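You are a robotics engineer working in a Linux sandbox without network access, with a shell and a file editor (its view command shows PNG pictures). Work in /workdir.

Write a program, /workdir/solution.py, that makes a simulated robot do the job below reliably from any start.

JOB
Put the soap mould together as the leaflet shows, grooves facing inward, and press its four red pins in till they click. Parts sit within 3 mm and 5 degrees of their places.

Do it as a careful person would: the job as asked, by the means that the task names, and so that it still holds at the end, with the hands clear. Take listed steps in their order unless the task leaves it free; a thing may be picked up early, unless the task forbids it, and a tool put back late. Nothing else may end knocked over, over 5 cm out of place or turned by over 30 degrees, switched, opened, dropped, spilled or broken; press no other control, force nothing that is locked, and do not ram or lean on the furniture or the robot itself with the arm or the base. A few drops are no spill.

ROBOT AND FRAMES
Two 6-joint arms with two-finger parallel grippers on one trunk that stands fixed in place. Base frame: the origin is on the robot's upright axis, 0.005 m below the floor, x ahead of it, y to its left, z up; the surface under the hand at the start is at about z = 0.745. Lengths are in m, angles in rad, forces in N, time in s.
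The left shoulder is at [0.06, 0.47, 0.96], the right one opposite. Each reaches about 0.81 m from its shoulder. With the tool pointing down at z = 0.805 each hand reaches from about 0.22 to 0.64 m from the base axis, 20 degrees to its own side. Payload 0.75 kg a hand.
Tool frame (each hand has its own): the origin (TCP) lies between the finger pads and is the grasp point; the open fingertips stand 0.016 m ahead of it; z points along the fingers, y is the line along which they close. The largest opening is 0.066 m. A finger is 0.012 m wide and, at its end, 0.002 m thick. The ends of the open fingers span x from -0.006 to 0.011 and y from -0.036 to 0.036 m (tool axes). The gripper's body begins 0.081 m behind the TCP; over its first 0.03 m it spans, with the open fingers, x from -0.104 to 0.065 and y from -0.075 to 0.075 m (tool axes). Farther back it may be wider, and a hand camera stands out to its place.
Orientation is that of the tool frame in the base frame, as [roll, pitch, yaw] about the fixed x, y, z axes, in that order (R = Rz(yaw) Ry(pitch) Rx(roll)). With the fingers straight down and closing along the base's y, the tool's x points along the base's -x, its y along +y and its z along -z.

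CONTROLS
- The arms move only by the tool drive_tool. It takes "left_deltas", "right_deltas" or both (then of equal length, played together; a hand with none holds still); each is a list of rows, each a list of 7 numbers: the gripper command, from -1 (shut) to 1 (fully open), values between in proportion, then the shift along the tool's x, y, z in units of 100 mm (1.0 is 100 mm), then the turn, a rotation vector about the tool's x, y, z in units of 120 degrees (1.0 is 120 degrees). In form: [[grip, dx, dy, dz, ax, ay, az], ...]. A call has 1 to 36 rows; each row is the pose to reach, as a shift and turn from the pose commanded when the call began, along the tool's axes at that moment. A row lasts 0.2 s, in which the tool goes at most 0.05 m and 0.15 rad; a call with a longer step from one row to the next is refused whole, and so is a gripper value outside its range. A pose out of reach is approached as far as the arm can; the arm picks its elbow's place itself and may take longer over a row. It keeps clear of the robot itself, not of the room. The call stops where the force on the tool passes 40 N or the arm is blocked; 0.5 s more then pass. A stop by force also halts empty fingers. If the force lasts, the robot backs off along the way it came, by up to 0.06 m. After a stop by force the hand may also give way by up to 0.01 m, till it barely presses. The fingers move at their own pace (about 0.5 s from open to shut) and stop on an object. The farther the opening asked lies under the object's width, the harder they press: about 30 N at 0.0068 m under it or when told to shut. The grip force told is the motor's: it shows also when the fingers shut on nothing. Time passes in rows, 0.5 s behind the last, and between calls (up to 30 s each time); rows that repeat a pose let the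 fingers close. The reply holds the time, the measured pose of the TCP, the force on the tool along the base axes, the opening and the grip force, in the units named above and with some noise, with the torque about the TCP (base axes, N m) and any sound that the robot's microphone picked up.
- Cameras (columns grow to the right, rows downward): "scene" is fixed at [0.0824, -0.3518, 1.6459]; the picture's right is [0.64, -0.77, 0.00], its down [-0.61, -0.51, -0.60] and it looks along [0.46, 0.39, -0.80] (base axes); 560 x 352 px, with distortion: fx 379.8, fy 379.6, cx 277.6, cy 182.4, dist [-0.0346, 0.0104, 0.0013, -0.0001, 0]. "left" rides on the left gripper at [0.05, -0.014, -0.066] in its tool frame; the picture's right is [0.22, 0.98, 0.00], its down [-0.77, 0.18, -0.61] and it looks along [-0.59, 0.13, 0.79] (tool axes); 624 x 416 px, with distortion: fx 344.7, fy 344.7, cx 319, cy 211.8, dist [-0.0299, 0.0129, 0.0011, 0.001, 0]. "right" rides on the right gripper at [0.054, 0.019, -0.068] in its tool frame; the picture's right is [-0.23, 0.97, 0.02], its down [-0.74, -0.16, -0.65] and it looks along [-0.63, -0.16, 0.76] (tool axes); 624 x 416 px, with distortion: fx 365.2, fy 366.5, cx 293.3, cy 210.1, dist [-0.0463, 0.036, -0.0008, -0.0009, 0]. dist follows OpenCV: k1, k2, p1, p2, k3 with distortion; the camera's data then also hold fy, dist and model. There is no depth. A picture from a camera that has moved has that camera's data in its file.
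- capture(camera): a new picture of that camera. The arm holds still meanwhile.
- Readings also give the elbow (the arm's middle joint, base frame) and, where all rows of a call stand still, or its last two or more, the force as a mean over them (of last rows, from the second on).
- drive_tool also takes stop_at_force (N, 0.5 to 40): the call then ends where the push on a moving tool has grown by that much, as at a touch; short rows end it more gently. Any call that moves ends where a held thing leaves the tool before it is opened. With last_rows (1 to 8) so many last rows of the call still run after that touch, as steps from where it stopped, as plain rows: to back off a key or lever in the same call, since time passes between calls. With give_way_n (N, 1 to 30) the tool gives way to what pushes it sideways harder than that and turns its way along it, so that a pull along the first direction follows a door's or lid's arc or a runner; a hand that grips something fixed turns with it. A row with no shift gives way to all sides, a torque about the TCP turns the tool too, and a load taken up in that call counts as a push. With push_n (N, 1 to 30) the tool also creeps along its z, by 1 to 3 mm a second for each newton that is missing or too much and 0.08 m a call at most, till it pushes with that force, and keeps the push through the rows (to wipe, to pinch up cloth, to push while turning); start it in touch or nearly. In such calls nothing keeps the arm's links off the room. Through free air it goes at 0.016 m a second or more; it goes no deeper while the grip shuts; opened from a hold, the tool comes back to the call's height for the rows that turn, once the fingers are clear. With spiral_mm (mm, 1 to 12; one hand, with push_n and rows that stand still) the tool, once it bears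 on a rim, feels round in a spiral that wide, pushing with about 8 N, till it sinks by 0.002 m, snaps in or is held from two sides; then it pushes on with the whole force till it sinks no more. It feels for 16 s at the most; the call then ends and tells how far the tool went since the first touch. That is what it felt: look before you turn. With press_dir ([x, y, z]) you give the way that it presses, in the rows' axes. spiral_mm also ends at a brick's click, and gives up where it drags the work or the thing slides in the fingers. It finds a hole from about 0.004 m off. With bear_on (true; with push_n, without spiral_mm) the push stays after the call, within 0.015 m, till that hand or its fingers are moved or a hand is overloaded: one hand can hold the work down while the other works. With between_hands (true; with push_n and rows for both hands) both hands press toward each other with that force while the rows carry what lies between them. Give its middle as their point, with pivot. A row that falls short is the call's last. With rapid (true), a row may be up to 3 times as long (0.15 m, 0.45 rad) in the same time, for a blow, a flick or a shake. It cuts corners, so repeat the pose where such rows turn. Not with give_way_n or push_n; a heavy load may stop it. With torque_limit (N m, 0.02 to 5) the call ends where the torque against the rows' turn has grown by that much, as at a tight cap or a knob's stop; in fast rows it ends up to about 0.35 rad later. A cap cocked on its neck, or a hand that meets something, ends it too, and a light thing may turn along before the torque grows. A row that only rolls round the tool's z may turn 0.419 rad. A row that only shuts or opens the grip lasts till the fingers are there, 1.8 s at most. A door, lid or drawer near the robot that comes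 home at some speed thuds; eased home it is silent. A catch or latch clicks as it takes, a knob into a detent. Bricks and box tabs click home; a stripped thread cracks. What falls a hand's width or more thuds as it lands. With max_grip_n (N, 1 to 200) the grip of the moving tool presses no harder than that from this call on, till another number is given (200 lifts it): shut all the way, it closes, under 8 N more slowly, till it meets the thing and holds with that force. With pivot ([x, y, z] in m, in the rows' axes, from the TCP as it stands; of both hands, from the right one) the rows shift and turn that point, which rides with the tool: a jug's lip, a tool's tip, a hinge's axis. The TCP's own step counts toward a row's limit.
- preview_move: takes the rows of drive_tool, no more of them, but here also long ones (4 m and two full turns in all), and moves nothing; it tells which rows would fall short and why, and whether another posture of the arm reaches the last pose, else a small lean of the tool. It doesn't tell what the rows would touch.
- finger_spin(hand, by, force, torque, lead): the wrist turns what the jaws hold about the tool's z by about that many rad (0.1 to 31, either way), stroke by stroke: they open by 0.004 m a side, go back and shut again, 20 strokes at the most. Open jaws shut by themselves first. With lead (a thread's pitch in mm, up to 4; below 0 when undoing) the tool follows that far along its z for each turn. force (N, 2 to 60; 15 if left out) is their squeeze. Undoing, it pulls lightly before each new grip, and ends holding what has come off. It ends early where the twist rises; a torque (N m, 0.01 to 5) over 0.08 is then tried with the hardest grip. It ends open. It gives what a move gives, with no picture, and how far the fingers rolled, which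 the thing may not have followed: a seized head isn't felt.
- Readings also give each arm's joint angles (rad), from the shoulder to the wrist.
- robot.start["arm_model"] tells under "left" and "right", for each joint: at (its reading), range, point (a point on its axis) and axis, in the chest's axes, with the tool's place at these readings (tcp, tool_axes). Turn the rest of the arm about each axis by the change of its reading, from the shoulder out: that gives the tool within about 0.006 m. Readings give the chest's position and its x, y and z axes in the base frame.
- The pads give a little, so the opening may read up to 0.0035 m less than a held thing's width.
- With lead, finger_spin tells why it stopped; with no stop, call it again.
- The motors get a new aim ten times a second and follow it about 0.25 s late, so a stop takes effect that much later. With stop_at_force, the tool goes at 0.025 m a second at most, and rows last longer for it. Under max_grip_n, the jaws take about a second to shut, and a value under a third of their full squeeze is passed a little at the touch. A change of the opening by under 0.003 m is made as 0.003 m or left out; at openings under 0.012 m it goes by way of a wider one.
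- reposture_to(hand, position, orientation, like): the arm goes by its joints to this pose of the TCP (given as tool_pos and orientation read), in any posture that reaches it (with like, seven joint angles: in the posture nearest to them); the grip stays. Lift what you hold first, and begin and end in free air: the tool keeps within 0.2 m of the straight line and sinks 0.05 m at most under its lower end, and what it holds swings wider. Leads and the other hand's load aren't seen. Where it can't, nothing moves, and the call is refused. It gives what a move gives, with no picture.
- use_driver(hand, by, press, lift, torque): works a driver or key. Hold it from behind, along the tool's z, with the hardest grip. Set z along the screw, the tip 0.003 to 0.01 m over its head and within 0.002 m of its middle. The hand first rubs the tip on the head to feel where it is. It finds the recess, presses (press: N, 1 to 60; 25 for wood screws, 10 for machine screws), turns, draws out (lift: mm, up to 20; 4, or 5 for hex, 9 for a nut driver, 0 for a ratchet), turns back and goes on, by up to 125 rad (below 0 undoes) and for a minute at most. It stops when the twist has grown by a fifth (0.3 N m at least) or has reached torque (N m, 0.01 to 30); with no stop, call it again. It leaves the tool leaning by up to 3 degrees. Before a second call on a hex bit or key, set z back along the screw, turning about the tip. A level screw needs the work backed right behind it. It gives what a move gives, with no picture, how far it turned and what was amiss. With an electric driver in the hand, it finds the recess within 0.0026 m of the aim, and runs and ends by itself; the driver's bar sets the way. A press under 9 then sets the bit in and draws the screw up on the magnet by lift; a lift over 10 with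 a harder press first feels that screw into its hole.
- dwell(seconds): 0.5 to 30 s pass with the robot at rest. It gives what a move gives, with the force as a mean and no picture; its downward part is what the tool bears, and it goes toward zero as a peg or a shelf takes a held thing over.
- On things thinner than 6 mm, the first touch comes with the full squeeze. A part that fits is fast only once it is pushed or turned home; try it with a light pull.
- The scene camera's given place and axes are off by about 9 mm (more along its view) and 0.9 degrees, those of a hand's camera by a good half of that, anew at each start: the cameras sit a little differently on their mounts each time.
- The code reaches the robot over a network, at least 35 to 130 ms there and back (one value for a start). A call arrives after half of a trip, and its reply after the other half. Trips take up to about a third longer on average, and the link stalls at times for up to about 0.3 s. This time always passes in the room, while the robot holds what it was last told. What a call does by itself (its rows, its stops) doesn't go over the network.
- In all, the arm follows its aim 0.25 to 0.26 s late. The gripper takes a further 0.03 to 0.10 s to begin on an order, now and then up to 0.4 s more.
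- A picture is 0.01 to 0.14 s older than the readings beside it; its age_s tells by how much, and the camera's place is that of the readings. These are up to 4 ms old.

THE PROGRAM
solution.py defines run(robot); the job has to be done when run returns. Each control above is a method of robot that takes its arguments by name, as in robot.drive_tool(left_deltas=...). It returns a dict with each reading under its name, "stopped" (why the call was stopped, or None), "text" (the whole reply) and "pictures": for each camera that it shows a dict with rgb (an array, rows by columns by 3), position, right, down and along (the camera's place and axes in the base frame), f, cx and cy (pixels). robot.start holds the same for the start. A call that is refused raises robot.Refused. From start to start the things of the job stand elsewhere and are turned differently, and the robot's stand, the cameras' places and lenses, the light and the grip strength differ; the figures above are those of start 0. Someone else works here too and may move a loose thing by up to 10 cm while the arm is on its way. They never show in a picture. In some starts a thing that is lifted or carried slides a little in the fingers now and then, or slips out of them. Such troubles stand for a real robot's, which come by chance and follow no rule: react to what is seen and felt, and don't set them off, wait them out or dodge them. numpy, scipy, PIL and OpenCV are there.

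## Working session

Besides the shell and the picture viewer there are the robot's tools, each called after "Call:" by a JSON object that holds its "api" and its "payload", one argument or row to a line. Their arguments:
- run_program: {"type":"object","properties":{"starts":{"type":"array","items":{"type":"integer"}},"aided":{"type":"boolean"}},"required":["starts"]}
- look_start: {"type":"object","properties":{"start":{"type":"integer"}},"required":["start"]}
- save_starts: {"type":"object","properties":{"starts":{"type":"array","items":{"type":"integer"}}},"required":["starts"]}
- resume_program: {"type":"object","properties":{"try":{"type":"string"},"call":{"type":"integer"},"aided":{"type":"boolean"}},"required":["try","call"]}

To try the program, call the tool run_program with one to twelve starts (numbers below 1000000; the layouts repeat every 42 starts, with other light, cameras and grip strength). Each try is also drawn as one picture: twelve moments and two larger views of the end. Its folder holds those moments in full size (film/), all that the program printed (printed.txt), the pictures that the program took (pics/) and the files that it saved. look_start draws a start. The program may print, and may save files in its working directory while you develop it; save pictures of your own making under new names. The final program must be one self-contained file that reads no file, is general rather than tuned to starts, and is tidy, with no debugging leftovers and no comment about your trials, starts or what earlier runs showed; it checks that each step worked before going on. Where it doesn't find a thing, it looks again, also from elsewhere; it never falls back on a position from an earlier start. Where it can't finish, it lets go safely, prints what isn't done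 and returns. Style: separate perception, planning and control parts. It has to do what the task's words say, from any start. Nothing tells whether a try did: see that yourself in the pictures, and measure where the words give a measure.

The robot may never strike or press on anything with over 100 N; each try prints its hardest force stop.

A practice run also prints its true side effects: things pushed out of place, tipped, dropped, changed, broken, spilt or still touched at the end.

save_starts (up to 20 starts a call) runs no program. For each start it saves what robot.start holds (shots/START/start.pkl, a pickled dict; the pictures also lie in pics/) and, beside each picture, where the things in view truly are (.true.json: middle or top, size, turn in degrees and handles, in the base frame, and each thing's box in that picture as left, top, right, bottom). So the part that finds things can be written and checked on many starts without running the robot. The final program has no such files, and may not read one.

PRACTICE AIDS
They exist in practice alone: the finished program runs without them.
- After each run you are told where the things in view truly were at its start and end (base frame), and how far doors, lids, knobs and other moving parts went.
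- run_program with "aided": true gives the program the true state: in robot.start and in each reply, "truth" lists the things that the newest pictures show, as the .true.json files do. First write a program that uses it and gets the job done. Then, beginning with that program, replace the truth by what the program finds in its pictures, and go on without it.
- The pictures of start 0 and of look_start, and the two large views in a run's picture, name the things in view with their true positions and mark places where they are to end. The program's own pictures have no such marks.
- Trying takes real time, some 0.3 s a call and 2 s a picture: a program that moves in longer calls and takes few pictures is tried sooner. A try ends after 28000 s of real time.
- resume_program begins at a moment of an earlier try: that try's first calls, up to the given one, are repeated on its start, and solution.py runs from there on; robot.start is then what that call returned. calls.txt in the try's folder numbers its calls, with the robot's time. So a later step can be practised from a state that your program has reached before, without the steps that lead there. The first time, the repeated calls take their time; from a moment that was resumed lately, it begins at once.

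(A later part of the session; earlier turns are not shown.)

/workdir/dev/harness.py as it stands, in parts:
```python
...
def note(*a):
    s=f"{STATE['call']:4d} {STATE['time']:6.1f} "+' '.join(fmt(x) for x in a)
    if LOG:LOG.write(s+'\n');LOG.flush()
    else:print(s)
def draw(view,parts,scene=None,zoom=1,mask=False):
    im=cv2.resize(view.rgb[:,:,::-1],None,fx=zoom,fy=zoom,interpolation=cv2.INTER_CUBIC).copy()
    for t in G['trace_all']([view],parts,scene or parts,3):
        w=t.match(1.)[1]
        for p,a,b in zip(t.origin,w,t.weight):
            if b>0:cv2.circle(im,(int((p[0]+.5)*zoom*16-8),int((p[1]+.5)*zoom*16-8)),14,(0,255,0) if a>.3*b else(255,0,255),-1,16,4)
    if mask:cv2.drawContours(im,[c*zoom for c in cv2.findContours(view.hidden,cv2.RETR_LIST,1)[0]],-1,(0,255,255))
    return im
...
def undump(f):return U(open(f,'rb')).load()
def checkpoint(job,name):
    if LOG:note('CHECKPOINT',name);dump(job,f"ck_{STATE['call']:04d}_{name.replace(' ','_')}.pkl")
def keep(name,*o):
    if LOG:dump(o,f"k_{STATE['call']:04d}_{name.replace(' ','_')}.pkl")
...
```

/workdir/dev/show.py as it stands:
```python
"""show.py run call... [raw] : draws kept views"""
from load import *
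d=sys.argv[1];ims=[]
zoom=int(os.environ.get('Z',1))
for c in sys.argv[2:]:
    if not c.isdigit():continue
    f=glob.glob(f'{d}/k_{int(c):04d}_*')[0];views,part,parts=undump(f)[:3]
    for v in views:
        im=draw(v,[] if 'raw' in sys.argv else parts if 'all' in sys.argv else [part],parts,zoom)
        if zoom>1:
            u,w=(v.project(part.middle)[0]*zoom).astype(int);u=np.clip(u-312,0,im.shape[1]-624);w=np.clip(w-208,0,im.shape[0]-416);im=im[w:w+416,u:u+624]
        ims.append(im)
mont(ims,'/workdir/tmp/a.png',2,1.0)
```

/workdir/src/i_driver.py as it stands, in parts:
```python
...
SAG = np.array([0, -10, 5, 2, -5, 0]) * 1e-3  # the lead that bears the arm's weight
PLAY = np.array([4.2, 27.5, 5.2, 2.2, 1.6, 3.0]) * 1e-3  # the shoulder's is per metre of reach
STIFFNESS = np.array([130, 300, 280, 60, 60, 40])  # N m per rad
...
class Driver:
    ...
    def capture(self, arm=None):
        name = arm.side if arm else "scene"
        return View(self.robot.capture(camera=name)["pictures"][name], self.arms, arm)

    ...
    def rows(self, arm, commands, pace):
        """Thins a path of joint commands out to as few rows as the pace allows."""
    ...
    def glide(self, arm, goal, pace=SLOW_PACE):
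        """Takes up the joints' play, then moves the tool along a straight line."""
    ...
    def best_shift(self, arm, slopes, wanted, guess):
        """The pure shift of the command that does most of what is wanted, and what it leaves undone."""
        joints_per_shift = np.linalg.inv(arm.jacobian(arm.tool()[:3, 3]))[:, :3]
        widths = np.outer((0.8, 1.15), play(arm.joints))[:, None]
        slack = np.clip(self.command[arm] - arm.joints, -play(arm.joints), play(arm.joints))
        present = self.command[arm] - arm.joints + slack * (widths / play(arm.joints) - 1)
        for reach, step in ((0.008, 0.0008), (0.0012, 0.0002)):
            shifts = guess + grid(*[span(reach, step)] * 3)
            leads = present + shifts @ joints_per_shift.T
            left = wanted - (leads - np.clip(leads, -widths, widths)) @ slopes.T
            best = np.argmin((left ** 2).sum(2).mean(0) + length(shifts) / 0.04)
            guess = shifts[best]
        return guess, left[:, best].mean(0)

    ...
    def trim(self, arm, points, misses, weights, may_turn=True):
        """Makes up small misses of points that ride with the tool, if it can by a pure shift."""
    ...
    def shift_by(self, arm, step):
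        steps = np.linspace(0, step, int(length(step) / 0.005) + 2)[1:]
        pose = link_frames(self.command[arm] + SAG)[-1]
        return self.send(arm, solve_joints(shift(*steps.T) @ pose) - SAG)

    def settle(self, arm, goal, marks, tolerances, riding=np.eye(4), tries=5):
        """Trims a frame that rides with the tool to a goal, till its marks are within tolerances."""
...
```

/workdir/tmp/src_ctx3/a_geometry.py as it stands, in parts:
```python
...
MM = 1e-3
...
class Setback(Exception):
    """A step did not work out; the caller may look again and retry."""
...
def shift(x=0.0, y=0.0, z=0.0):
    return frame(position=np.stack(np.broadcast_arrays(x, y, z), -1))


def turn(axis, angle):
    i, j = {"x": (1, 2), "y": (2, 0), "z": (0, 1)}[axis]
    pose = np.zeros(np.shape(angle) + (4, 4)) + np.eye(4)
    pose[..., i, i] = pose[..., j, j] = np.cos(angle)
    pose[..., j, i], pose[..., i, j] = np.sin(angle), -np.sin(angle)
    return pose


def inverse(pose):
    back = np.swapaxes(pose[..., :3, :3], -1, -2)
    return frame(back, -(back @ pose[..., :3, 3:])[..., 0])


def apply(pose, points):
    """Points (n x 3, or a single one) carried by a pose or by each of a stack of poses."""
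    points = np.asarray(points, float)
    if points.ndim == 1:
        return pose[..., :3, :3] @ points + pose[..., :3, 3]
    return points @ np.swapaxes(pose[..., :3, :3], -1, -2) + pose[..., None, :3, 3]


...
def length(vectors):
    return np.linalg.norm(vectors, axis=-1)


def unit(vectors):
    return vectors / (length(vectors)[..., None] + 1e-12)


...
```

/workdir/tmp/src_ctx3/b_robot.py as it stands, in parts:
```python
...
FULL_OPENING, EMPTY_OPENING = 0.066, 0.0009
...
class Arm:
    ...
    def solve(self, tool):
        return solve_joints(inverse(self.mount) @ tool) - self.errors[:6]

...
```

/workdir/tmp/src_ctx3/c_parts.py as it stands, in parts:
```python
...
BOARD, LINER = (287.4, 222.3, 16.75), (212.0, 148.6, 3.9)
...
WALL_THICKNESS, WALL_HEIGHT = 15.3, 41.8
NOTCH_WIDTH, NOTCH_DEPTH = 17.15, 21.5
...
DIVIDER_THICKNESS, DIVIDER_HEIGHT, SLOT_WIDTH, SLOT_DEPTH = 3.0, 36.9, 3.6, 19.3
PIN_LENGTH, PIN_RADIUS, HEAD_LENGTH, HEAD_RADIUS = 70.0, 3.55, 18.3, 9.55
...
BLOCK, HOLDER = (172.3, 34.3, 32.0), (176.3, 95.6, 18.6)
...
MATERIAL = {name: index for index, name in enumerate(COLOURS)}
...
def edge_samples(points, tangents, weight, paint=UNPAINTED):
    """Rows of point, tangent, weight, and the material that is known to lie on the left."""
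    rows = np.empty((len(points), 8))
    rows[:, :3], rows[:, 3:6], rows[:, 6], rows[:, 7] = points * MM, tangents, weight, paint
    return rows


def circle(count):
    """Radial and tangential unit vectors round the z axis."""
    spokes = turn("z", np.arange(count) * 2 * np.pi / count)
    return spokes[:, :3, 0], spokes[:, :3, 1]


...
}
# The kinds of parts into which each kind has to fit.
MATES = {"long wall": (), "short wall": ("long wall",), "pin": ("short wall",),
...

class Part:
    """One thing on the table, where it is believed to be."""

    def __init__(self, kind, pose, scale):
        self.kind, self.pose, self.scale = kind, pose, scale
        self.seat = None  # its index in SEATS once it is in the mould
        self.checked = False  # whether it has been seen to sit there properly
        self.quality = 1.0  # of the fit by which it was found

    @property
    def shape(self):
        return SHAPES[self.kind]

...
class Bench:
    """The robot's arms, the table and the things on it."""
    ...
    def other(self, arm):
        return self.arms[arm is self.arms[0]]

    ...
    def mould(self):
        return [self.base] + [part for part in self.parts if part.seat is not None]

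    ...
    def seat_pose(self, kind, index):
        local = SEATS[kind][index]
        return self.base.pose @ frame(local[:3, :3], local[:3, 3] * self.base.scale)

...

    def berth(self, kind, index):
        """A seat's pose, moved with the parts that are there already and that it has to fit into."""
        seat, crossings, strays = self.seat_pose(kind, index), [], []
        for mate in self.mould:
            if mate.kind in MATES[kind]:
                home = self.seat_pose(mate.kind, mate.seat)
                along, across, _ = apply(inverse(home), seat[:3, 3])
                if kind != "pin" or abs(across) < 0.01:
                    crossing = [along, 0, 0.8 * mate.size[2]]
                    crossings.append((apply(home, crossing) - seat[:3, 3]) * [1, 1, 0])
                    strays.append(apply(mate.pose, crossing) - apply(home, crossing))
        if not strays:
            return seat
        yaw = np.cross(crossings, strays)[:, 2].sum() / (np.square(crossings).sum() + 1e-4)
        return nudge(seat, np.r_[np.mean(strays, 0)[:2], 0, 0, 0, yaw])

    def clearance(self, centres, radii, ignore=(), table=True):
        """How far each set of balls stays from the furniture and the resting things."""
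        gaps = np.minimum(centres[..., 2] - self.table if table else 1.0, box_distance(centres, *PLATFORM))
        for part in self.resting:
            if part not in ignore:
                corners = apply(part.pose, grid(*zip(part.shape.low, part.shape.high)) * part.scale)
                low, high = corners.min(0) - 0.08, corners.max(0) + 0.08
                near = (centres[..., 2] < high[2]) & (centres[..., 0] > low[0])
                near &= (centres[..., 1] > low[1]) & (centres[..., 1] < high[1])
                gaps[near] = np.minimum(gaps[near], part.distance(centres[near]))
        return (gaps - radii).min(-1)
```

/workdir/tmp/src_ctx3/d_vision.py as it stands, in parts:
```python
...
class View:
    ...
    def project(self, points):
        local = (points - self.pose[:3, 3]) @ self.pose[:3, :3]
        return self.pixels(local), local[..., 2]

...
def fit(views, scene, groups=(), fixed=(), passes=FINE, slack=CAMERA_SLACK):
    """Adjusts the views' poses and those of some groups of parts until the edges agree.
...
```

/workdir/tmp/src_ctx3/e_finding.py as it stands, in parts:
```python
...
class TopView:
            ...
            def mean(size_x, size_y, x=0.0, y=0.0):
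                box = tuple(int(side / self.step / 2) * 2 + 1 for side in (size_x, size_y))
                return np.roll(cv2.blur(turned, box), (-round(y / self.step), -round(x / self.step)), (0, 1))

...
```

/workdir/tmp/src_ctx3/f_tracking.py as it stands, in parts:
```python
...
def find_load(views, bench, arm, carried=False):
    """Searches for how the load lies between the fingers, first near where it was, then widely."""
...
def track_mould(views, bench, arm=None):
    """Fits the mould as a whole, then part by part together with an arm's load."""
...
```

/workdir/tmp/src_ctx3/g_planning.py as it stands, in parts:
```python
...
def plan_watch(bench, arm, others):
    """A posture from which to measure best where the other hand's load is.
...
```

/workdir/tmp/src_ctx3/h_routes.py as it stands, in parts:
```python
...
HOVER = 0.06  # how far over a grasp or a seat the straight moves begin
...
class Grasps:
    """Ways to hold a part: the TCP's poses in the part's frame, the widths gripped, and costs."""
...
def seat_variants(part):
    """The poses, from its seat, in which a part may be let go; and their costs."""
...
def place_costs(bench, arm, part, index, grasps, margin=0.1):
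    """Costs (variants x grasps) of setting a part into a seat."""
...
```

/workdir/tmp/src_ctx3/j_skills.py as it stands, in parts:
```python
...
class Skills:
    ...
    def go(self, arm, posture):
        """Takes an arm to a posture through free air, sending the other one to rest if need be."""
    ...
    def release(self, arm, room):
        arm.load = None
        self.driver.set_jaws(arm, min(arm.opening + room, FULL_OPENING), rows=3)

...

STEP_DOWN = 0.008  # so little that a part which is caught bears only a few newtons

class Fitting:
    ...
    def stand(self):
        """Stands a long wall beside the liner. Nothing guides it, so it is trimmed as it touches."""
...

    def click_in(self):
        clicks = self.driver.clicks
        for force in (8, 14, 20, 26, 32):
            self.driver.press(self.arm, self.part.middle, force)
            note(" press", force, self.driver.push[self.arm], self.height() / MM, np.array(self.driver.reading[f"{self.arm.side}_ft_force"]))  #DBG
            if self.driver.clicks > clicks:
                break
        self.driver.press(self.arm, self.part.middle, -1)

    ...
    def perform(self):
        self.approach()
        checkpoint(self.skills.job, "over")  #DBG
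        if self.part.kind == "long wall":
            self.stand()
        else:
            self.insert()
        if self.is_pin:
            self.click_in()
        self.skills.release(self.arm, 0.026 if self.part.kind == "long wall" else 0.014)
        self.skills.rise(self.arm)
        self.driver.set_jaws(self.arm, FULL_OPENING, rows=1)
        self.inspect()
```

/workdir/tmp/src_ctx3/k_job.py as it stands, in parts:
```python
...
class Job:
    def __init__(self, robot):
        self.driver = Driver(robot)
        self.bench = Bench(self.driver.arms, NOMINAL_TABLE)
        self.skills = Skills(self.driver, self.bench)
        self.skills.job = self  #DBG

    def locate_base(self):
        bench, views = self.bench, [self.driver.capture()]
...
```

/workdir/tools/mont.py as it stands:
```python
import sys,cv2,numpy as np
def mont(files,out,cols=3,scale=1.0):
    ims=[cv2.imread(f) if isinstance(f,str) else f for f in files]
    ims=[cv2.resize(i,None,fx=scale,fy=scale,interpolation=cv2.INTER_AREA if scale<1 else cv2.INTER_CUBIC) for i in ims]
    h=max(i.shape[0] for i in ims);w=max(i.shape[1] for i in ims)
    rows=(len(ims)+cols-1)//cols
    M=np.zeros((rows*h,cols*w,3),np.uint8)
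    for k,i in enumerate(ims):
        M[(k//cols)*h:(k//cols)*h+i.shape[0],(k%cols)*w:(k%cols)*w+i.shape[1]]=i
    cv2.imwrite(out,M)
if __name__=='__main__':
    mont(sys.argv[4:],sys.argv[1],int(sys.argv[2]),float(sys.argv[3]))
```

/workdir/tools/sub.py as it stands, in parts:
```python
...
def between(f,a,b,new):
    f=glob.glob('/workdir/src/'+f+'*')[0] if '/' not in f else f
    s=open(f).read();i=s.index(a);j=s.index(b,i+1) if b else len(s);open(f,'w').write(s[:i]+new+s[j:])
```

```bash
cd /workdir && cp -r src tmp/src_ctx4 && cat > tmp/e.py <<'EOF'
from tools.sub import sub,between
sub('i_','PLAY = np.array([4.2, 27.5, 5.2, 2.2, 1.6, 3.0])','PLAY = np.array([4.2, 27.5, 6.3, 2.3, 2.3, 3.0])')
sub('i_','''            best = np.argmin((left ** 2).sum(2).mean(0) + length(shifts) / 0.04)
''','''            shrug = np.maximum(widths - leads, 0)[0, :, 1]  # the shoulder is best kept ready to sink
            best = np.argmin((left ** 2).sum(2).mean(0) + length(shifts) / 0.04 + shrug / 0.012)
''')
between('c_','# The kinds of parts into which each kind has to fit.','\n\nclass Part','''# The heights over its seat at which each kind has to slip into, or past, the parts of another kind.
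LAP, SHAFT, WELL = WALL_HEIGHT - NOTCH_DEPTH, PIN_LENGTH - HEAD_LENGTH, WALL_HEIGHT - LINER[2]
GATES = {
    "long wall": ((LINER[2], "base"),),
    "short wall": ((WALL_HEIGHT, "long wall"), (LAP, "long wall"), (LINER[2], "base")),
    "pin": ((SHAFT, "short wall"), (SHAFT - NOTCH_DEPTH, "long wall"), (SHAFT - WALL_HEIGHT, "base")),
    "long divider": ((WELL, "short wall"),),
    "short divider": ((WELL, "long wall"), (DIVIDER_HEIGHT - SLOT_DEPTH, "long divider")),
}
''')
between('c_','    def berth(self','    def clearance','''    def crossings(self, kind, index, gate):
        """Where a seat meets the parts at one of its gates: the points as they should be and as they are."""
        seat, (height, mate_kind), pairs = self.seat_pose(kind, index), gate, []
        for mate in self.mould[1:]:
            home = self.seat_pose(mate.kind, mate.seat)
            along, across, up = apply(inverse(home) @ seat, [0, 0, height * MM * mate.scale])
            if mate.kind == mate_kind and (kind != "pin" or abs(across) < 0.01):
                pairs.append([apply(pose, [along, 0, up]) for pose in (home, mate.pose)])
        return np.reshape(pairs, (-1, 2, 3))

    def berth(self, kind, index, gate):
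        """A seat's pose, moved with the parts that it meets at one of its gates."""
        seat, pairs = self.seat_pose(kind, index), self.crossings(kind, index, gate)[..., :2]
        if not len(pairs):
            return seat
        (proper, actual), lines = pairs.mean(0), (pairs[-1] - pairs[0]) @ [1, 1j]
        return shift(*actual) @ turn("z", np.angle(lines[1] * lines[0].conj())) @ shift(*-proper) @ seat

''')
between('j_','STEP_DOWN = 0.008','    def click_in','''OVER, UNDER = 0.0025, 0.003  # how far over a gate a part is lined up, and how far under it is then sent
STEP_DOWN = 0.004  # so little that a part which is caught bears only a few newtons


class Fitting:
    """One hand's work of setting its load into a seat."""

    def __init__(self, skills, arm, index):
        self.skills, self.driver, self.bench = skills, skills.driver, skills.bench
        self.arm, self.part, self.index = arm, arm.load, index
        self.gate = GATES[self.part.kind][0]  # the next one
        self.aside = np.zeros(2)  # how far off its place the part is aimed, along the seat's axes
        self.variant = self.choose_variant()

    def choose_variant(self):
        held = Grasps(inverse(self.arm.hold)[None], np.array([self.arm.opening + 0.002]), None)
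        costs = place_costs(self.bench, self.arm, self.part, self.index, held, 0.03)
        if not np.isfinite(costs.min()):
            raise Setback(f"the {self.part.kind} has slid too far in the fingers")
        return seat_variants(self.part)[0][costs.argmin()]

    @property
    def level(self):
        return self.gate[0] * MM * self.part.scale

    def goal(self, height):
        """Where the part should be at a height over its seat."""
        berth = self.bench.berth(self.part.kind, self.index, self.gate)
        return berth @ shift(*self.aside, height) @ self.variant

    def heights(self):
        """How far the part's leading points are over their places."""
        marks = self.part.marks[:-1]
        return (apply(self.part.pose, marks) - apply(self.goal(0), marks))[:, 2]

    def is_through(self):
        return self.heights().max() < self.level - 0.0012

    def watch(self, carried=False):
        views = [self.driver.capture(arm) for arm in self.bench.arms]
        found = find_load(views, self.bench, self.arm, carried)
        keep("watch", views, self.part, self.bench.parts)  #DBG
        if not found:
            raise Setback(f"the {self.part.kind} cannot be made out in the {self.arm.side} hand")
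        track_mould(views, self.bench, self.arm)
        note(" AT", self.level / MM, (apply(self.part.pose, self.part.marks) - apply(self.goal(0), self.part.marks)) @ (self.goal(0) @ inverse(self.variant))[:3, :3] / MM, "push", self.driver.push[self.arm])  #DBG
        keep("watch", views, self.part, self.bench.parts)  #DBG

    def move_to(self, height):
        self.driver.glide(self.arm, self.goal(height) @ inverse(self.arm.hold))
        self.watch()

    def approach(self):
        arm, watcher = self.arm, self.bench.other(self.arm)
        heights = self.level + OVER, 0, HOVER + 0.015
        postures = [arm.solve(self.goal(height) @ inverse(arm.hold)) for height in heights]
        self.skills.go(arm, postures[-1])
        self.driver.jaws[watcher] = FULL_OPENING
        self.skills.go(watcher, plan_watch(self.bench, watcher, postures))
        self.watch(carried=True)
        self.variant = self.choose_variant()
        self.move_to(self.level + 0.012)

    def tolerances(self, leeway):
        return np.array([[0.55, 0.45, leeway]] * (len(self.part.marks) - 1) + [[2, 1.2, 9]]) * MM

    def steer(self, height, tries, leeway=1.6, slack=1.0):
        """Trims the part to its place at a height, give or take a leeway (in mm) up and down."""
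        tolerances = slack * self.tolerances(leeway)
        return self.driver.settle(self.arm, self.goal(height), self.part.marks, tolerances, self.arm.hold, tries)

    def lower(self, height, step=STEP_DOWN):
        """Steers the part down by pure shifts, as far as it goes freely."""
        marks, top = self.part.marks, self.heights().mean()
        for aim in np.linspace(top, height, int(np.ceil(max(top - height, 0) / step)) + 1)[1:]:
            points, goal = apply(self.part.pose, marks), self.goal(aim)
            weights = goal[:3, :3].T / self.tolerances(1.2)[..., None]
            self.driver.trim(self.arm, points, apply(goal, marks) - points, weights, may_turn=False)
            if self.heights().mean() > aim + 0.002 and self.driver.push[self.arm] > 2:
                break

    def line_up(self, height, leeway=1.6):
        if self.heights().mean() > height + STEP_DOWN:
            self.steer(self.heights().mean(), 3, leeway, slack=1.5)
        self.lower(height)
        for attempt in range(4):
            self.watch()
            if attempt == 3 or self.steer(height, 0, leeway, slack=1 + 0.2 * attempt):
                break
            self.steer(height, 5, leeway)

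    def feel(self, proper, actual):
        """Slides the part, which bears lightly on a rim, toward the opening at one of its crossings."""
        seat = self.bench.seat_pose(self.part.kind, self.index) @ shift(z=self.level) @ self.variant
        mark = apply(inverse(seat), proper)
        way = unit((actual - apply(self.part.pose, mark)) * [1, 1, 0])
        for _ in range(8):
            note("  feel", (actual - apply(self.part.pose, mark)) / MM, self.driver.push[self.arm])  #DBG
            if self.is_through() or (actual - apply(self.part.pose, mark)) @ way < -0.2 * MM:
                break
            self.driver.shift_by(self.arm, 1.2 * MM * way)
        self.watch()

    def pass_gate(self):
        for attempt in range(10):
            if self.gate[1] == "base" and "wall" in self.part.kind:
                self.aside = np.array([0, -0.7 - 0.3 * attempt]) * MM
            else:
                self.aside = 0.15 * MM * attempt * np.array([np.cos(2.4 * attempt), np.sin(2.4 * attempt)])
            self.line_up(self.level + OVER)
            self.lower(self.level - UNDER, 2 * STEP_DOWN)
            self.watch()
            for crossing in self.bench.crossings(self.part.kind, self.index, self.gate)[::1 - attempt % 2 * 2]:
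                if not self.is_through():
                    note("CAUGHT", self.part.kind, self.index, self.gate, self.heights() / MM)  #DBG
                    checkpoint(self.skills.job, "caught")  #DBG
                    self.feel(*crossing)
            if self.is_through():
                note("THROUGH", self.part.kind, self.index, self.gate, "attempt", attempt)  #DBG
                self.aside = np.zeros(2)
                return
            self.move_to(self.level + 0.008)
        raise Setback(f"the {self.part.kind} does not go in")

    def set_down(self):
        self.line_up(1.0 * MM, leeway=1.0)
        if self.heights().min() > 0.004:
            raise Setback(f"the {self.part.kind} does not go down")
        if self.heights().min() > 1.0 * MM:
            self.lower(self.heights().mean() - self.heights().min() + 0.3 * MM)

''')
between('j_','        if self.part.kind == "long wall":\n            self.stand()','        self.skills.release(self.arm, 0.026','''        for self.gate in GATES[self.part.kind]:
            self.pass_gate()
        if self.part.kind == "pin":
            self.click_in()
        else:
            self.set_down()
''')
sub('k_','''        self.skills.job = self  #DBG
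''','''        self.skills.job = self  #DBG
        self.upset = False
''')
EOF
python -c "exec(open('tmp/e.py').read())" && grep -n "GATES\|MATES\|berth" src/* && ls runs/014_start*/ck_*survey* runs/014_start*/ck_*step* && python dev/show.py 2>&1 | tail -1; grep -n "load\|SETBACK\|watcher" runs/014_start7/notes.txt | tail -12
```

```text
src/c_parts.py:175:GATES = {
src/c_parts.py:286:    def berth(self, kind, index, gate):
src/j_skills.py:138:        self.gate = GATES[self.part.kind][0]  # the next one
src/j_skills.py:155:        berth = self.bench.berth(self.part.kind, self.index, self.gate)
src/j_skills.py:156:        return berth @ shift(*self.aside, height) @ self.variant
src/j_skills.py:282:        for self.gate in GATES[self.part.kind]:
runs/014_start1/ck_0079_survey.pkl
runs/014_start1/ck_0110_step0.pkl
runs/014_start1/ck_0123_step0.pkl
runs/014_start1/ck_0145_step1.pkl
runs/014_start1/ck_0158_step1.pkl
runs/014_start1/ck_0180_step2.pkl
runs/014_start1/ck_0192_step2.pkl
runs/014_start1/ck_0225_step3.pkl
runs/014_start10/ck_0079_survey.pkl
runs/014_start10/ck_0088_step0.pkl
runs/014_start10/ck_0110_step1.pkl
runs/014_start10/ck_0158_step1.pkl
runs/014_start10/ck_0180_step2.pkl
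runs/014_start10/ck_0189_step2.pkl
runs/014_start10/ck_0261_step3.pkl
runs/014_start10/ck_0269_step3.pkl
runs/014_start11/ck_0080_survey.pkl
runs/014_start11/ck_0113_step0.pkl
runs/014_start11/ck_0135_step1.pkl
runs/014_start11/ck_0146_step1.pkl
runs/014_start11/ck_0169_step2.pkl
runs/014_start11/ck_0180_step2.pkl
runs/014_start12/ck_0079_survey.pkl
runs/014_start12/ck_0088_step0.pkl
runs/014_start12/ck_0099_step0.pkl
runs/014_start12/ck_0120_step1.pkl
runs/014_start12/ck_0129_step1.pkl
runs/014_start12/ck_0151_step2.pkl
runs/014_start12/ck_0162_step2.pkl
runs/014_start12/ck_0198_step3.pkl
runs/014_start12/ck_0207_step3.pkl
runs/014_start12/ck_0223_step3.pkl
runs/014_start12/ck_0418_step3.pkl
runs/014_start12/ck_0429_step3.pkl
runs/014_start2/ck_0079_survey.pkl
runs/014_start2/ck_0088_step0.pkl
runs/014_start2/ck_0110_step1.pkl
runs/014_start2/ck_0119_step1.pkl
runs/014_start2/ck_0142_step2.pkl
runs/014_start2/ck_0150_step2.pkl
runs/014_start2/ck_0235_step3.pkl
runs/014_start2/ck_0243_step3.pkl
runs/014_start2/ck_0255_step3.pkl
runs/014_start2/ck_0452_step3.pkl
runs/014_start2/ck_0463_step3.pkl
runs/014_start7/ck_0079_survey.pkl
runs/014_start7/ck_0087_step0.pkl
runs/014_start7/ck_0105_step1.pkl
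runs/014_start7/ck_0113_step1.pkl
runs/014_start7/ck_0132_step2.pkl
runs/014_start7/ck_0142_step2.pkl
runs/014_start7/ck_0188_step3.pkl
runs/014_start7/ck_0199_step3.pkl
runs/014_start7/ck_0296_step4.pkl
runs/014_start7/ck_0305_step4.pkl
IndexError: list index out of range
309: 278  373.9  load 0.633 0.633 [0.3 0.0 0.0 0.4 3.7 -2.7] 15.000
330: 288  380.3  load 0.622 0.622 [0.4 0.0 0.0 0.0 4.7 -2.0] 15.000
334: 291  386.9  load 0.569 0.569 [0.7 0.4 -0.8 14.1 -14.6 3.6] 15.000
354: 306  426.3  watcher 0.970 0.667 [-62.7 -129.2 36.5]
355: 309  430.9  load 0.307 0.307 [1.8 0.4 1.6 12.5 23.1 -8.6] 18.200
358: 312  435.2  load 0.309 0.309 [-0.2 -0.0 -1.0 -1.4 -20.7 0.4] 18.200
369: 318  441.1  load 0.310 0.310 [4.7 0.0 -5.7 0.4 -5.3 -0.3] 18.200
376: 321  444.4  load 0.296 0.296 [0.2 -0.1 0.8 2.3 0.4 -2.4] 18.200
377: 321  444.4 SETBACK the pin cannot be made out in the right hand
382: 327  462.4  watcher 1.142 0.611 [-44.6 -165.1 75.9]
383: 330  468.6  load 0.250 0.250 [0.6 -0.2 0.5 -4.8 8.7 1.9] 18.200
384: 330  468.6 SETBACK the pin cannot be made out in the right hand
```

```bash
cd /workdir && export OPENBLAS_NUM_THREADS=1 && python -c "
from tools.sub import sub
sub('h_','-(0.3 + LINER[2]','-(0.1 + LINER[2]')" && cat dev/show.py && Z=2 python dev/show.py runs/014_start7 312
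```

```text
"""show.py run call... [raw] : draws kept views"""
from load import *
d=sys.argv[1];ims=[]
zoom=int(os.environ.get('Z',1))
for c in sys.argv[2:]:
    if not c.isdigit():continue
    f=glob.glob(f'{d}/k_{int(c):04d}_*')[0];views,part,parts=undump(f)[:3]
    for v in views:
        im=draw(v,[] if 'raw' in sys.argv else parts if 'all' in sys.argv else [part],parts,zoom)
        if zoom>1:
            u,w=(v.project(part.middle)[0]*zoom).astype(int);u=np.clip(u-312,0,im.shape[1]-624);w=np.clip(w-208,0,im.shape[0]-416);im=im[w:w+416,u:u+624]
        ims.append(im)
mont(ims,'/workdir/tmp/a.png',2,1.0)
```

View /workdir/tmp/a.png

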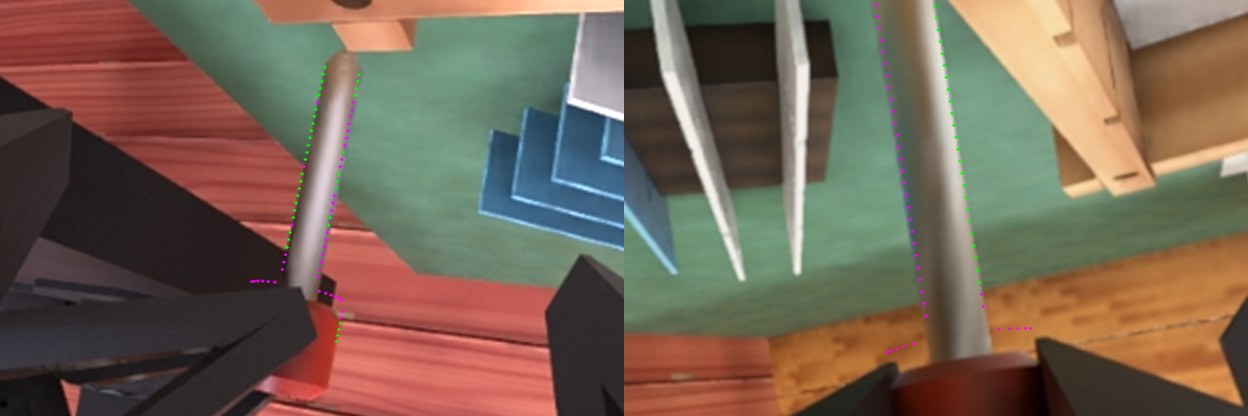

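```bash
cd /workdir && sed -n 1,290p src/d_vision.py && sed -n 183,193p src/e_finding.py
```

```text
# ==================================================================================================
# Perception: fitting the models' edges to pictures
# ==================================================================================================

# Log colour to brightness, red against green, and yellow against blue.
OPPONENT = np.array([[1 / 3, 1 / 3, 1 / 3], [1.2, -1.2, 0], [0.5, 0.5, -1]], np.float32)
# Passes of a fit: how many pixels to search across each edge, and the shrinking match widths.
FINE = ((5, (2, 1.5, 1)), (3, (1, 0.8, 0.8)))
WIDE = ((12, (6, 5, 4, 3, 2)),) + FINE
CAMERA_SLACK = (0.6 * MM, 0.002)  # how far a calibrated camera may be from where it is reckoned

# How materials look: where each of the three tones, taken against the mat, fades in and out.
LOOKS = {"mat": ((-1.0, -0.6, 0.4, 0.7), (-0.7, -0.5, -0.16, -0.08), (-0.25, -0.15, 0.15, 0.3)),
         "wall": ((-0.4, 0.5, 8, 9), (-0.04, 0.05, 0.65, 0.85), (0.12, 0.25, 8, 9)),
         "white": ((-0.2, 0.7, 8, 9), (-0.2, -0.1, 0.12, 0.22), (-0.2, -0.1, 0.12, 0.22)),
         "blue": ((-0.8, 0.5, 8, 9), (-9, -8, -0.15, -0.05), (-9, -8, -0.17, -0.08)),
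         "block": ((-9, -8, 0.6, 0.9), (0.0, 0.1, 0.65, 0.85), (-0.1, 0.05, 0.6, 0.8)),
         "red": ((-1.6, -1.0, 8, 9), (0.55, 0.85, 8, 9), (-9, -8, 1.5, 2.0))}


def tone(rgb):
    return np.log(np.asarray(rgb, np.float32) + 12) @ OPPONENT.T


TONES = tone(list(COLOURS.values()))


def spread(position, angle):
    """Covariance of a twist that is equally unsure in all directions."""
    return np.diag([position ** 2] * 3 + [angle ** 2] * 3)


def flat_spread(position, yaw, height=0.05 * MM, tilt=1e-4):
    """Covariance of the twist of a thing that stands on a level surface."""
    return np.diag(np.square([position, position, height, tilt, tilt, yaw]))


def camera_pose(picture):
    axes = np.array([picture["right"], picture["down"], picture["along"]]).T
    return frame(Rotation.from_matrix(axes).as_matrix(), picture["position"])


class View:
    """A picture with its camera's pose and a mask of where the robot hides the table."""

    def __init__(self, picture, arms, arm=None):
        self.rgb = np.ascontiguousarray(picture["rgb"], np.uint8)
        self.focal = np.array([picture["f"], picture.get("fy", picture["f"])])
        self.centre = np.array([picture["cx"], picture["cy"]])
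        self.distortion = np.array(picture.get("dist", np.zeros(5)))
        self.arm, self.reckoned = arm, camera_pose(picture)
        self.postures = {each: (each.joints, each.opening) for each in arms}
        self.reckon()

    @property
    def joints(self):
        return self.postures[self.arm][0]

    def reckon(self):
        """Works out the camera's pose and the mask from the arms' present calibration."""
        self.pose = self.reckoned = self.arm.camera(self.joints) if self.arm else self.reckoned
        self.hidden = np.zeros(self.rgb.shape[:2], np.uint8)
        for arm, posture in self.postures.items():
            self.hide(arm, *posture)
        self.hidden = cv2.dilate(self.hidden, np.ones((7, 7), np.uint8))
        self.hidden[:2] = self.hidden[-2:] = self.hidden[:, :2] = self.hidden[:, -2:] = 1

    def hide(self, arm, joints, opening):
        tool, heights = arm.tool(joints), np.linspace(FINGER[0, 0], FINGER[-1, 0], 16)
        for finger in finger_points(opening, heights):
            pixels, depth = self.project(apply(tool, finger).reshape(4, -1, 3))
            for k in range(len(heights) - 1):
                corners = pixels[:, k:k + 2][depth[:, k:k + 2] > 0.004]
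                if len(corners) > 2:
                    hull = cv2.convexHull(np.round(corners).astype(np.int32))
                    cv2.fillConvexPoly(self.hidden, hull, 1)
                    cv2.polylines(self.hidden, [hull], True, 1, 7 if arm is self.arm else 1)
        if arm is not self.arm:
            centres, radii = arm.balls(joints, opening)
            body = apply(inverse(tool), centres)[:, 2] < -0.065
            for pixel, depth, radius in zip(*self.project(centres[body]), radii[body]):
                if depth > radius:
                    size = 1.1 * radius * self.focal[0] / depth
                    cv2.circle(self.hidden, (int(pixel[0]), int(pixel[1])), int(size), 1, -1)

    def pixels(self, local):
        """Where points given in the camera's frame fall in the picture."""
        depth = np.maximum(local[..., 2], 1e-3)
        x, y = local[..., 0] / depth, local[..., 1] / depth
        k1, k2, p1, p2, k3 = self.distortion
        r = np.minimum(x * x + y * y, 1.8)
        gain, near = 1 + r * (k1 + r * (k2 + r * k3)), r < 1.8
        bent = np.stack([x * gain + near * (2 * p1 * x * y + p2 * (r + 2 * x * x)),
                         y * gain + near * (p1 * (r + 2 * y * y) + 2 * p2 * x * y)], -1)
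        return bent * self.focal + self.centre

    def project(self, points):
        local = (points - self.pose[:3, 3]) @ self.pose[:3, :3]
        return self.pixels(local), local[..., 2]

    def shows(self, pixels):
        rows, columns = self.hidden.shape
        u = np.clip(pixels[..., 0] + 0.5, 0, columns - 1).astype(int)
        v = np.clip(pixels[..., 1] + 0.5, 0, rows - 1).astype(int)
        return self.hidden[v, u] == 0

    def colours(self, pixels):
        return cv2.remap(self.rgb, pixels.astype(np.float32), None, cv2.INTER_LINEAR,
                         borderMode=cv2.BORDER_REPLICATE).astype(np.float32)

    def likeness(self, material):
        """How much each pixel looks like a material, from 0 to 1."""
        tones = tone(cv2.GaussianBlur(self.rgb, (3, 3), 0.6))
        green = tones[::4, ::4][(tones[::4, ::4, 1] < -0.1) & (self.hidden[::4, ::4] == 0)]
        tones -= (np.median(green, 0) if len(green) > 200 else TONES[MATERIAL["mat"]]) * [1, 0, 0.6]
        fades = [np.interp(tones[..., k], bounds, (0, 1, 1, 0)) for k, bounds in enumerate(LOOKS[material])]
        return np.prod(fades, 0, np.float32)


def cast_rays(eye, rays, parts):
    """How far each ray goes till it meets a part, and the tone expected there."""
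    reach, tones = np.full(len(rays), np.inf), np.tile(TONES[MATERIAL["mat"]], (len(rays), 1))
    for part in parts:
        shape, axes = part.shape, part.pose[:3, :3]
        origin, local = (eye - part.pose[:3, 3]) @ axes / part.scale, rays @ axes / part.scale + 1e-12
        near = np.nonzero(box_entry(origin, local, shape.low, shape.high)[0] < reach)[0]
        if not len(near):
            continue
        entry, by_axis = box_entry(origin, local[near, None], shape.boxes[:, 0], shape.boxes[:, 1])
        first = np.nonzero(entry.min(1) < reach[near])[0]
        box, hit = entry[first].argmin(1), near[first]
        reach[hit], axis = entry[first, box], by_axis[first, box].argmax(1)
        level = origin[axis] + local[hit, axis] * reach[hit]
        recessed = (level > shape.low[axis] + 1e-4) & (level < shape.high[axis] - 1e-4)
        tones[hit] = TONES[shape.materials[box]]
        tones[hit, 0] -= (np.abs(axes[2, axis]) < 0.6) * (0.5 + 0.35 * recessed)
    return reach, tones


class Trace:
    """A part's visible edge samples in one view, with the picture's edges found across them."""

    def __init__(self, view, part, scene, radius):
        self.view, self.part, self.radius = view, part, radius
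        eye = view.pose[:3, 3]
        blockers = [p for p in scene if p is not part] + ([] if part.kind == "pin" else [part])
        rows = part.shape.outline(apply(inverse(part.pose), eye) / part.scale)
        points = apply(part.pose, rows[:, :3] * part.scale)
        pixels, depth = view.project(points)
        tangents, rays = rows[:, 3:6] @ part.pose[:3, :3].T, unit(points - eye)
        across = np.cross(tangents, rays)
        keep = np.nonzero(view.shows(pixels) & (depth > 0.02) & (length(across) > 0.25))[0]
        if len(keep):
            keep = keep[cast_rays(eye, rays[keep], blockers)[0] > length(points[keep] - eye) - 0.6 * MM]
        self.count = len(keep)
        if not self.count:
            return
        rows, points, rays, across = rows[keep], points[keep], rays[keep], across[keep]
        aside = unit(across) * 1.5 / view.focal[0]
        left, right = np.split(cast_rays(eye, np.r_[rays + aside, rays - aside], blockers)[1], 2)
        paint = rows[:, 7].astype(int)
        left[paint != UNPAINTED] = TONES[paint[paint != UNPAINTED]]
        self.local, self.origin = rows[:, :3], pixels[keep]
        self.weight = rows[:, 6] * length(across) * (length(left - right) > 0.05)
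        along = unit(view.project(points + 1e-4 * tangents[keep])[0] - self.origin)
        self.normal = np.c_[along[:, 1], -along[:, 0]]
        self.find_edges(along, unit(left - right), paint == MATERIAL["steel"])

    def find_edges(self, along, expected, mirroring):
        """Rates colour steps across each sample by how well they agree with the expected step."""
        steps = span(self.radius + 2, 0.5)
        line = self.origin[:, None] + self.normal[:, None] * steps[:, None]
        profile = sum(self.view.colours(line + k * along[:, None]) for k in (-0.8, 0, 0.8)) / 3
        after, before = (profile[:, 4:] + profile[:, 3:-1]) / 2, (profile[:, :-4] + profile[:, 1:-3]) / 2
        change = (2 * (after - before) / (after + before + 24)) @ OPPONENT.T
        size = length(change) + 1e-6
        agreement = np.clip((np.einsum("ntc,nc->nt", change, expected) / size - 0.1) / 0.6, 0, 1)
        agreement[mirroring] = np.maximum(agreement[mirroring], 0.4)
        response = agreement * size ** 2 / (size ** 2 + 0.01) * self.view.shows(line[:, 2:-2])
        self.response = response[:, 1:-1]
        slope = length(after - before)
        a, b, c = slope[:, :-2], slope[:, 1:-1], slope[:, 2:]
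        peak = (b > a) & (b >= c)
        place = np.where(peak, steps[3:-3] + 0.25 * (a - c) / np.minimum(a - 2 * b + c, -1e-6), 999)
        best = np.argsort(-self.response * peak, axis=1)[:, :4]
        self.strength = np.take_along_axis(self.response * peak, best, 1)
        self.place = np.take_along_axis(place, best, 1)

    def match(self, width):
        """Pairs each sample with an edge; gives the misses in pixels and how much each counts."""
        view = self.view
        self.points = apply(self.part.pose, self.local * self.part.scale)
        pixels, depth = view.project(self.points)
        misses = ((pixels - self.origin) * self.normal).sum(1)[:, None] - self.place
        belief = self.strength * np.exp(-0.5 * np.minimum((misses / width) ** 2, 60))
        best = np.arange(self.count), belief.argmax(1)
        slant = (self.points - view.pose[:3, 3]) @ view.pose[:3, :2] / depth[:, None]
        pull = np.c_[self.normal, -(self.normal * slant).sum(1)] * (view.focal[0] / depth)[:, None]
        self.pull = pull @ view.pose[:3, :3].T
        return misses[best], self.weight * belief[best] ** 2 / (belief.sum(1) + 0.05)

    def slopes(self, pivot):
        """How the last misses change when the part moves by a twist about the pivot."""
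        return np.c_[self.pull, np.cross(self.points - pivot, self.pull)]


def trace_all(views, parts, scene, radius):
    traces = (Trace(view, part, scene, radius) for view in views for part in parts)
    return [trace for trace in traces if trace.count]


@dataclass
class Fit:
    """How well the pictures bear out a fit."""
    traces: list
    information: np.ndarray  # from the pictures alone, on the twists of the groups, then the views

    def evidence(self, *parts, width=1.0):
        """The weight of the edge samples that were found, and of all that should show."""
        traces = [t for t in self.traces if not parts or t.part in parts]
        return sum(t.match(width)[1].sum() for t in traces), sum(t.weight.sum() for t in traces)

    def quality(self, *parts):
        found, expected = self.evidence(*parts)
        return found / (expected + 15)


def fit(views, scene, groups=(), fixed=(), passes=FINE, slack=CAMERA_SLACK):
    """Adjusts the views' poses and those of some groups of parts until the edges agree.

    A group is a list of parts that move as one, with the covariance of its first part's twist.
    The fixed parts only serve to place the cameras; the scene's parts may hide others.
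    """
    slot = {part: k for k, (parts, _) in enumerate(groups) for part in parts}
    movers = [parts[0] for parts, _ in groups] + list(views)
    homes = [parts[0].pose for parts, _ in groups] + [view.reckoned for view in views]
    priors = np.linalg.inv([covariance for _, covariance in groups] + [spread(*slack)] * len(views))
    blocks = np.arange(6 * len(movers)).reshape(-1, 6)
    for radius, widths in passes:
        traces = trace_all(views, [*slot, *fixed], scene, radius)
        for width in widths:
            normal, push = np.zeros((blocks.size, blocks.size)), np.zeros(blocks.size)
            for trace in traces:
                miss, weight = trace.match(width)
                slopes, block = -trace.slopes(trace.view.pose[:3, 3]), blocks[movers.index(trace.view)]
                if trace.part in slot:
                    k = slot[trace.part]
                    slopes, block = np.c_[slopes, trace.slopes(movers[k].pose[:3, 3])], np.r_[block, blocks[k]]
                weighted = slopes.T * weight / width ** 2
                normal[np.ix_(block, block)] += weighted @ slopes
                push[block] -= weighted @ miss
            information = normal.copy()
            strays = offset(np.array([mover.pose for mover in movers]), np.array(homes))
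            for block, prior, stray in zip(blocks, priors, strays):
                normal[np.ix_(block, block)] += prior
                push[block] -= prior @ stray
            twists = np.linalg.solve(normal, push).reshape(-1, 6)
            for (parts, _), twist in zip(groups, twists):
                move_together(parts, nudge(parts[0].pose, twist))
            for view, twist in zip(views, twists[len(groups):]):
                view.pose = nudge(view.pose, twist)
    return Fit(traces, information)


def move_together(parts, pose):
    """Gives the first part this pose, and carries the others along."""
    motion = pose @ inverse(parts[0].pose)
    for part in parts[1:]:
        part.pose = motion @ part.pose
    parts[0].pose = pose


def best_twist(views, parts, scene, twists, pivot, radius, blur=2):
    """Of many small twists of some parts about a pivot, the one that lays most edges on edges."""
    traces = trace_all(views, parts, scene, radius)
    if not traces:
        return np.zeros(6)
    for trace in traces:
        trace.match(1.0)
    slopes = np.concatenate([trace.slopes(pivot) for trace in traces])
    response = np.concatenate([trace.response * trace.weight[:, None] for trace in traces])
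    stride = 1 + len(slopes) * len(twists) // 4_000_000
    slopes, response = slopes[::stride], response[::stride].astype(np.float32)
    response = cv2.GaussianBlur(cv2.dilate(response, np.ones((1, 2 * blur + 1))), (4 * blur + 1, 1), blur)
    response[:, [0, -1]] = 0
    column = np.clip(2 * (twists @ slopes.T + radius) + 0.5, 0, response.shape[1] - 1).astype(np.int16)
    modesty = 1 - 0.08 * length(twists / (np.abs(twists).max(0) + 1e-3))
    return twists[(response[np.arange(len(slopes)), column].sum(1) * modesty).argmax()]
def try_pose(views, parts, scene, covariance, twists=None):
    """Fits a guess at the pose of some parts, leaving the views as they are; gives its quality."""
    poses, pose = [view.pose for view in views], parts[0].pose
    if twists is not None:
        move_together(parts, nudge(pose, best_twist(views, parts, scene, twists, pose[:3, 3], 24)))
    quality = fit(views, scene, [(parts, covariance)]).quality()
    for view, pose in zip(views, poses):
        view.pose = pose
    return quality
```

```bash
cd /workdir && export OPENBLAS_NUM_THREADS=1 && cat > dev/p1.py <<'EOF'
from load import *
ims=[]
for c in (309,312,321,330):
    views,part,parts=undump(glob.glob(f'/workdir/runs/014_start7/k_{c:04d}_*')[0])[:3]
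    v=views[0];u,w=v.project(part.pose[:3,3])[0].astype(int)
    ims.append(cv2.resize(v.rgb[max(w-25,0):w+25,max(u-30,0):u+30,::-1],(360,300),interpolation=cv2.INTER_CUBIC))
    print(length(v.pose[:3,3]-part.pose[:3,3]),part.scale)
mont(ims,'/workdir/tmp/a.png',4,1.0)
EOF
python dev/p1.py
```

```text
0.15264282092057047 1.0249936369671608
0.16352490750734897 1.0249936369671608
0.1649383121034535 1.0249936369671608
0.1939585807015617 1.0249936369671608
```

View /workdir/tmp/a.png

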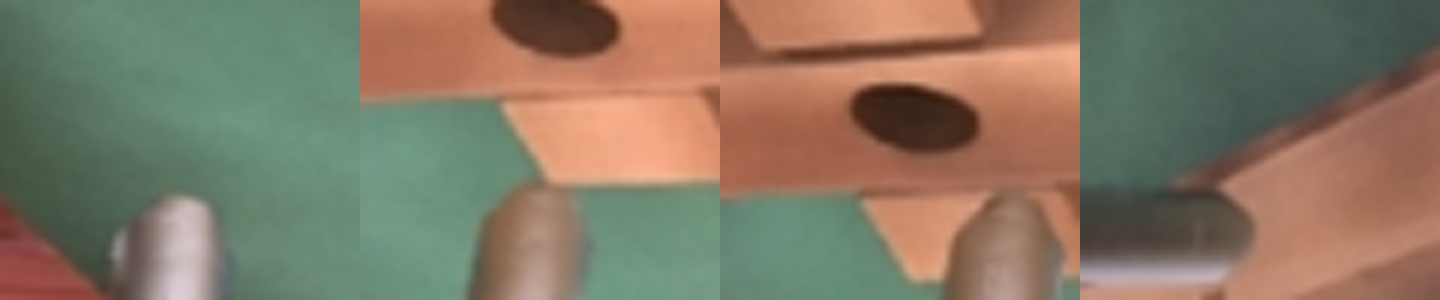

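```bash
cd /workdir && export OPENBLAS_NUM_THREADS=1 && cat > tmp/e.py <<'EOF'
from tools.sub import sub,between
between('c_','HEAD_RIMS = ','BLOCK, HOLDER','''PIN_RIMS = ((1.8, 0.0, "steel", -90, -20),  # radius, z, material, how the faces below and above it slope
            (9.2, 52.0, "red", -90, 0), (9.55, 67.0, "red", 0, 45), (6.6, 70.0, "red", 45, 90))
''')
between('c_','        radial, tangent = circle(40)','        return np.vstack(rows)','''        for radius, height, material, *slopes in PIN_RIMS:
            radial, tangent = circle(int(8 + 3.4 * radius))
            rim = radius * radial + height * up
            lower, upper = (((np.cos(slope) * radial + np.sin(slope) * up) * (eye - rim)).sum(1) > 0
                            for slope in np.radians(slopes))
            shows = (lower != upper) & ((height > neck + 2) | (radial @ facing > -0.9))
            way = np.where(upper, 1, -1)[shows, None]
            rows.append(edge_samples(rim[shows], way * tangent[shows], 1.0, MATERIAL[material]))
''')
sub('c_','sign * up, 0.7, MATERIAL["steel"]','sign * up, 0.5, MATERIAL["steel"]')
EOF
python -c "exec(open('tmp/e.py').read())"; cat > dev/p1.py <<'EOF'
from load import *
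ims=[]
d=sys.argv[1]
for c in map(int,sys.argv[2:]):
    views,part,parts=undump(glob.glob(f'{d}/k_{c:04d}_*')[0])[:3]
    arms=list(views[0].postures);b=Bench(arms,.745);b.parts=parts;b.base=parts[0]
    arm=[a for a in arms if a.load][0]
    find_load(views,b,arm)
    for v in views:
        im=draw(v,[part],parts,2,True)
        u,w=(v.project(part.middle)[0]*2).astype(int);u=np.clip(u-200,0,im.shape[1]-400);w=np.clip(w-250,0,im.shape[0]-600);ims.append(im[w:w+600,u:u+400])
mont(ims,'/workdir/tmp/a.png',4,.9)
EOF
python dev/p1.py runs/014_start7 309 312 321 330
```

```text
   0    0.0  load 0.314 0.314 [-2.9 0.1 -1.7 3.1 -18.3 -1.9] 18.200
   0    0.0  load 0.312 0.312 [-2.4 -0.2 -0.9 2.1 -0.6 -2.0] 18.200
   0    0.0  load 0.266 0.266 [-0.3 -0.2 1.0 2.7 4.6 -3.1] 18.200
   0    0.0  load 0.196 0.275 [-4.1 -0.2 -3.3 -3.7 -1.5 0.9] 18.200
```

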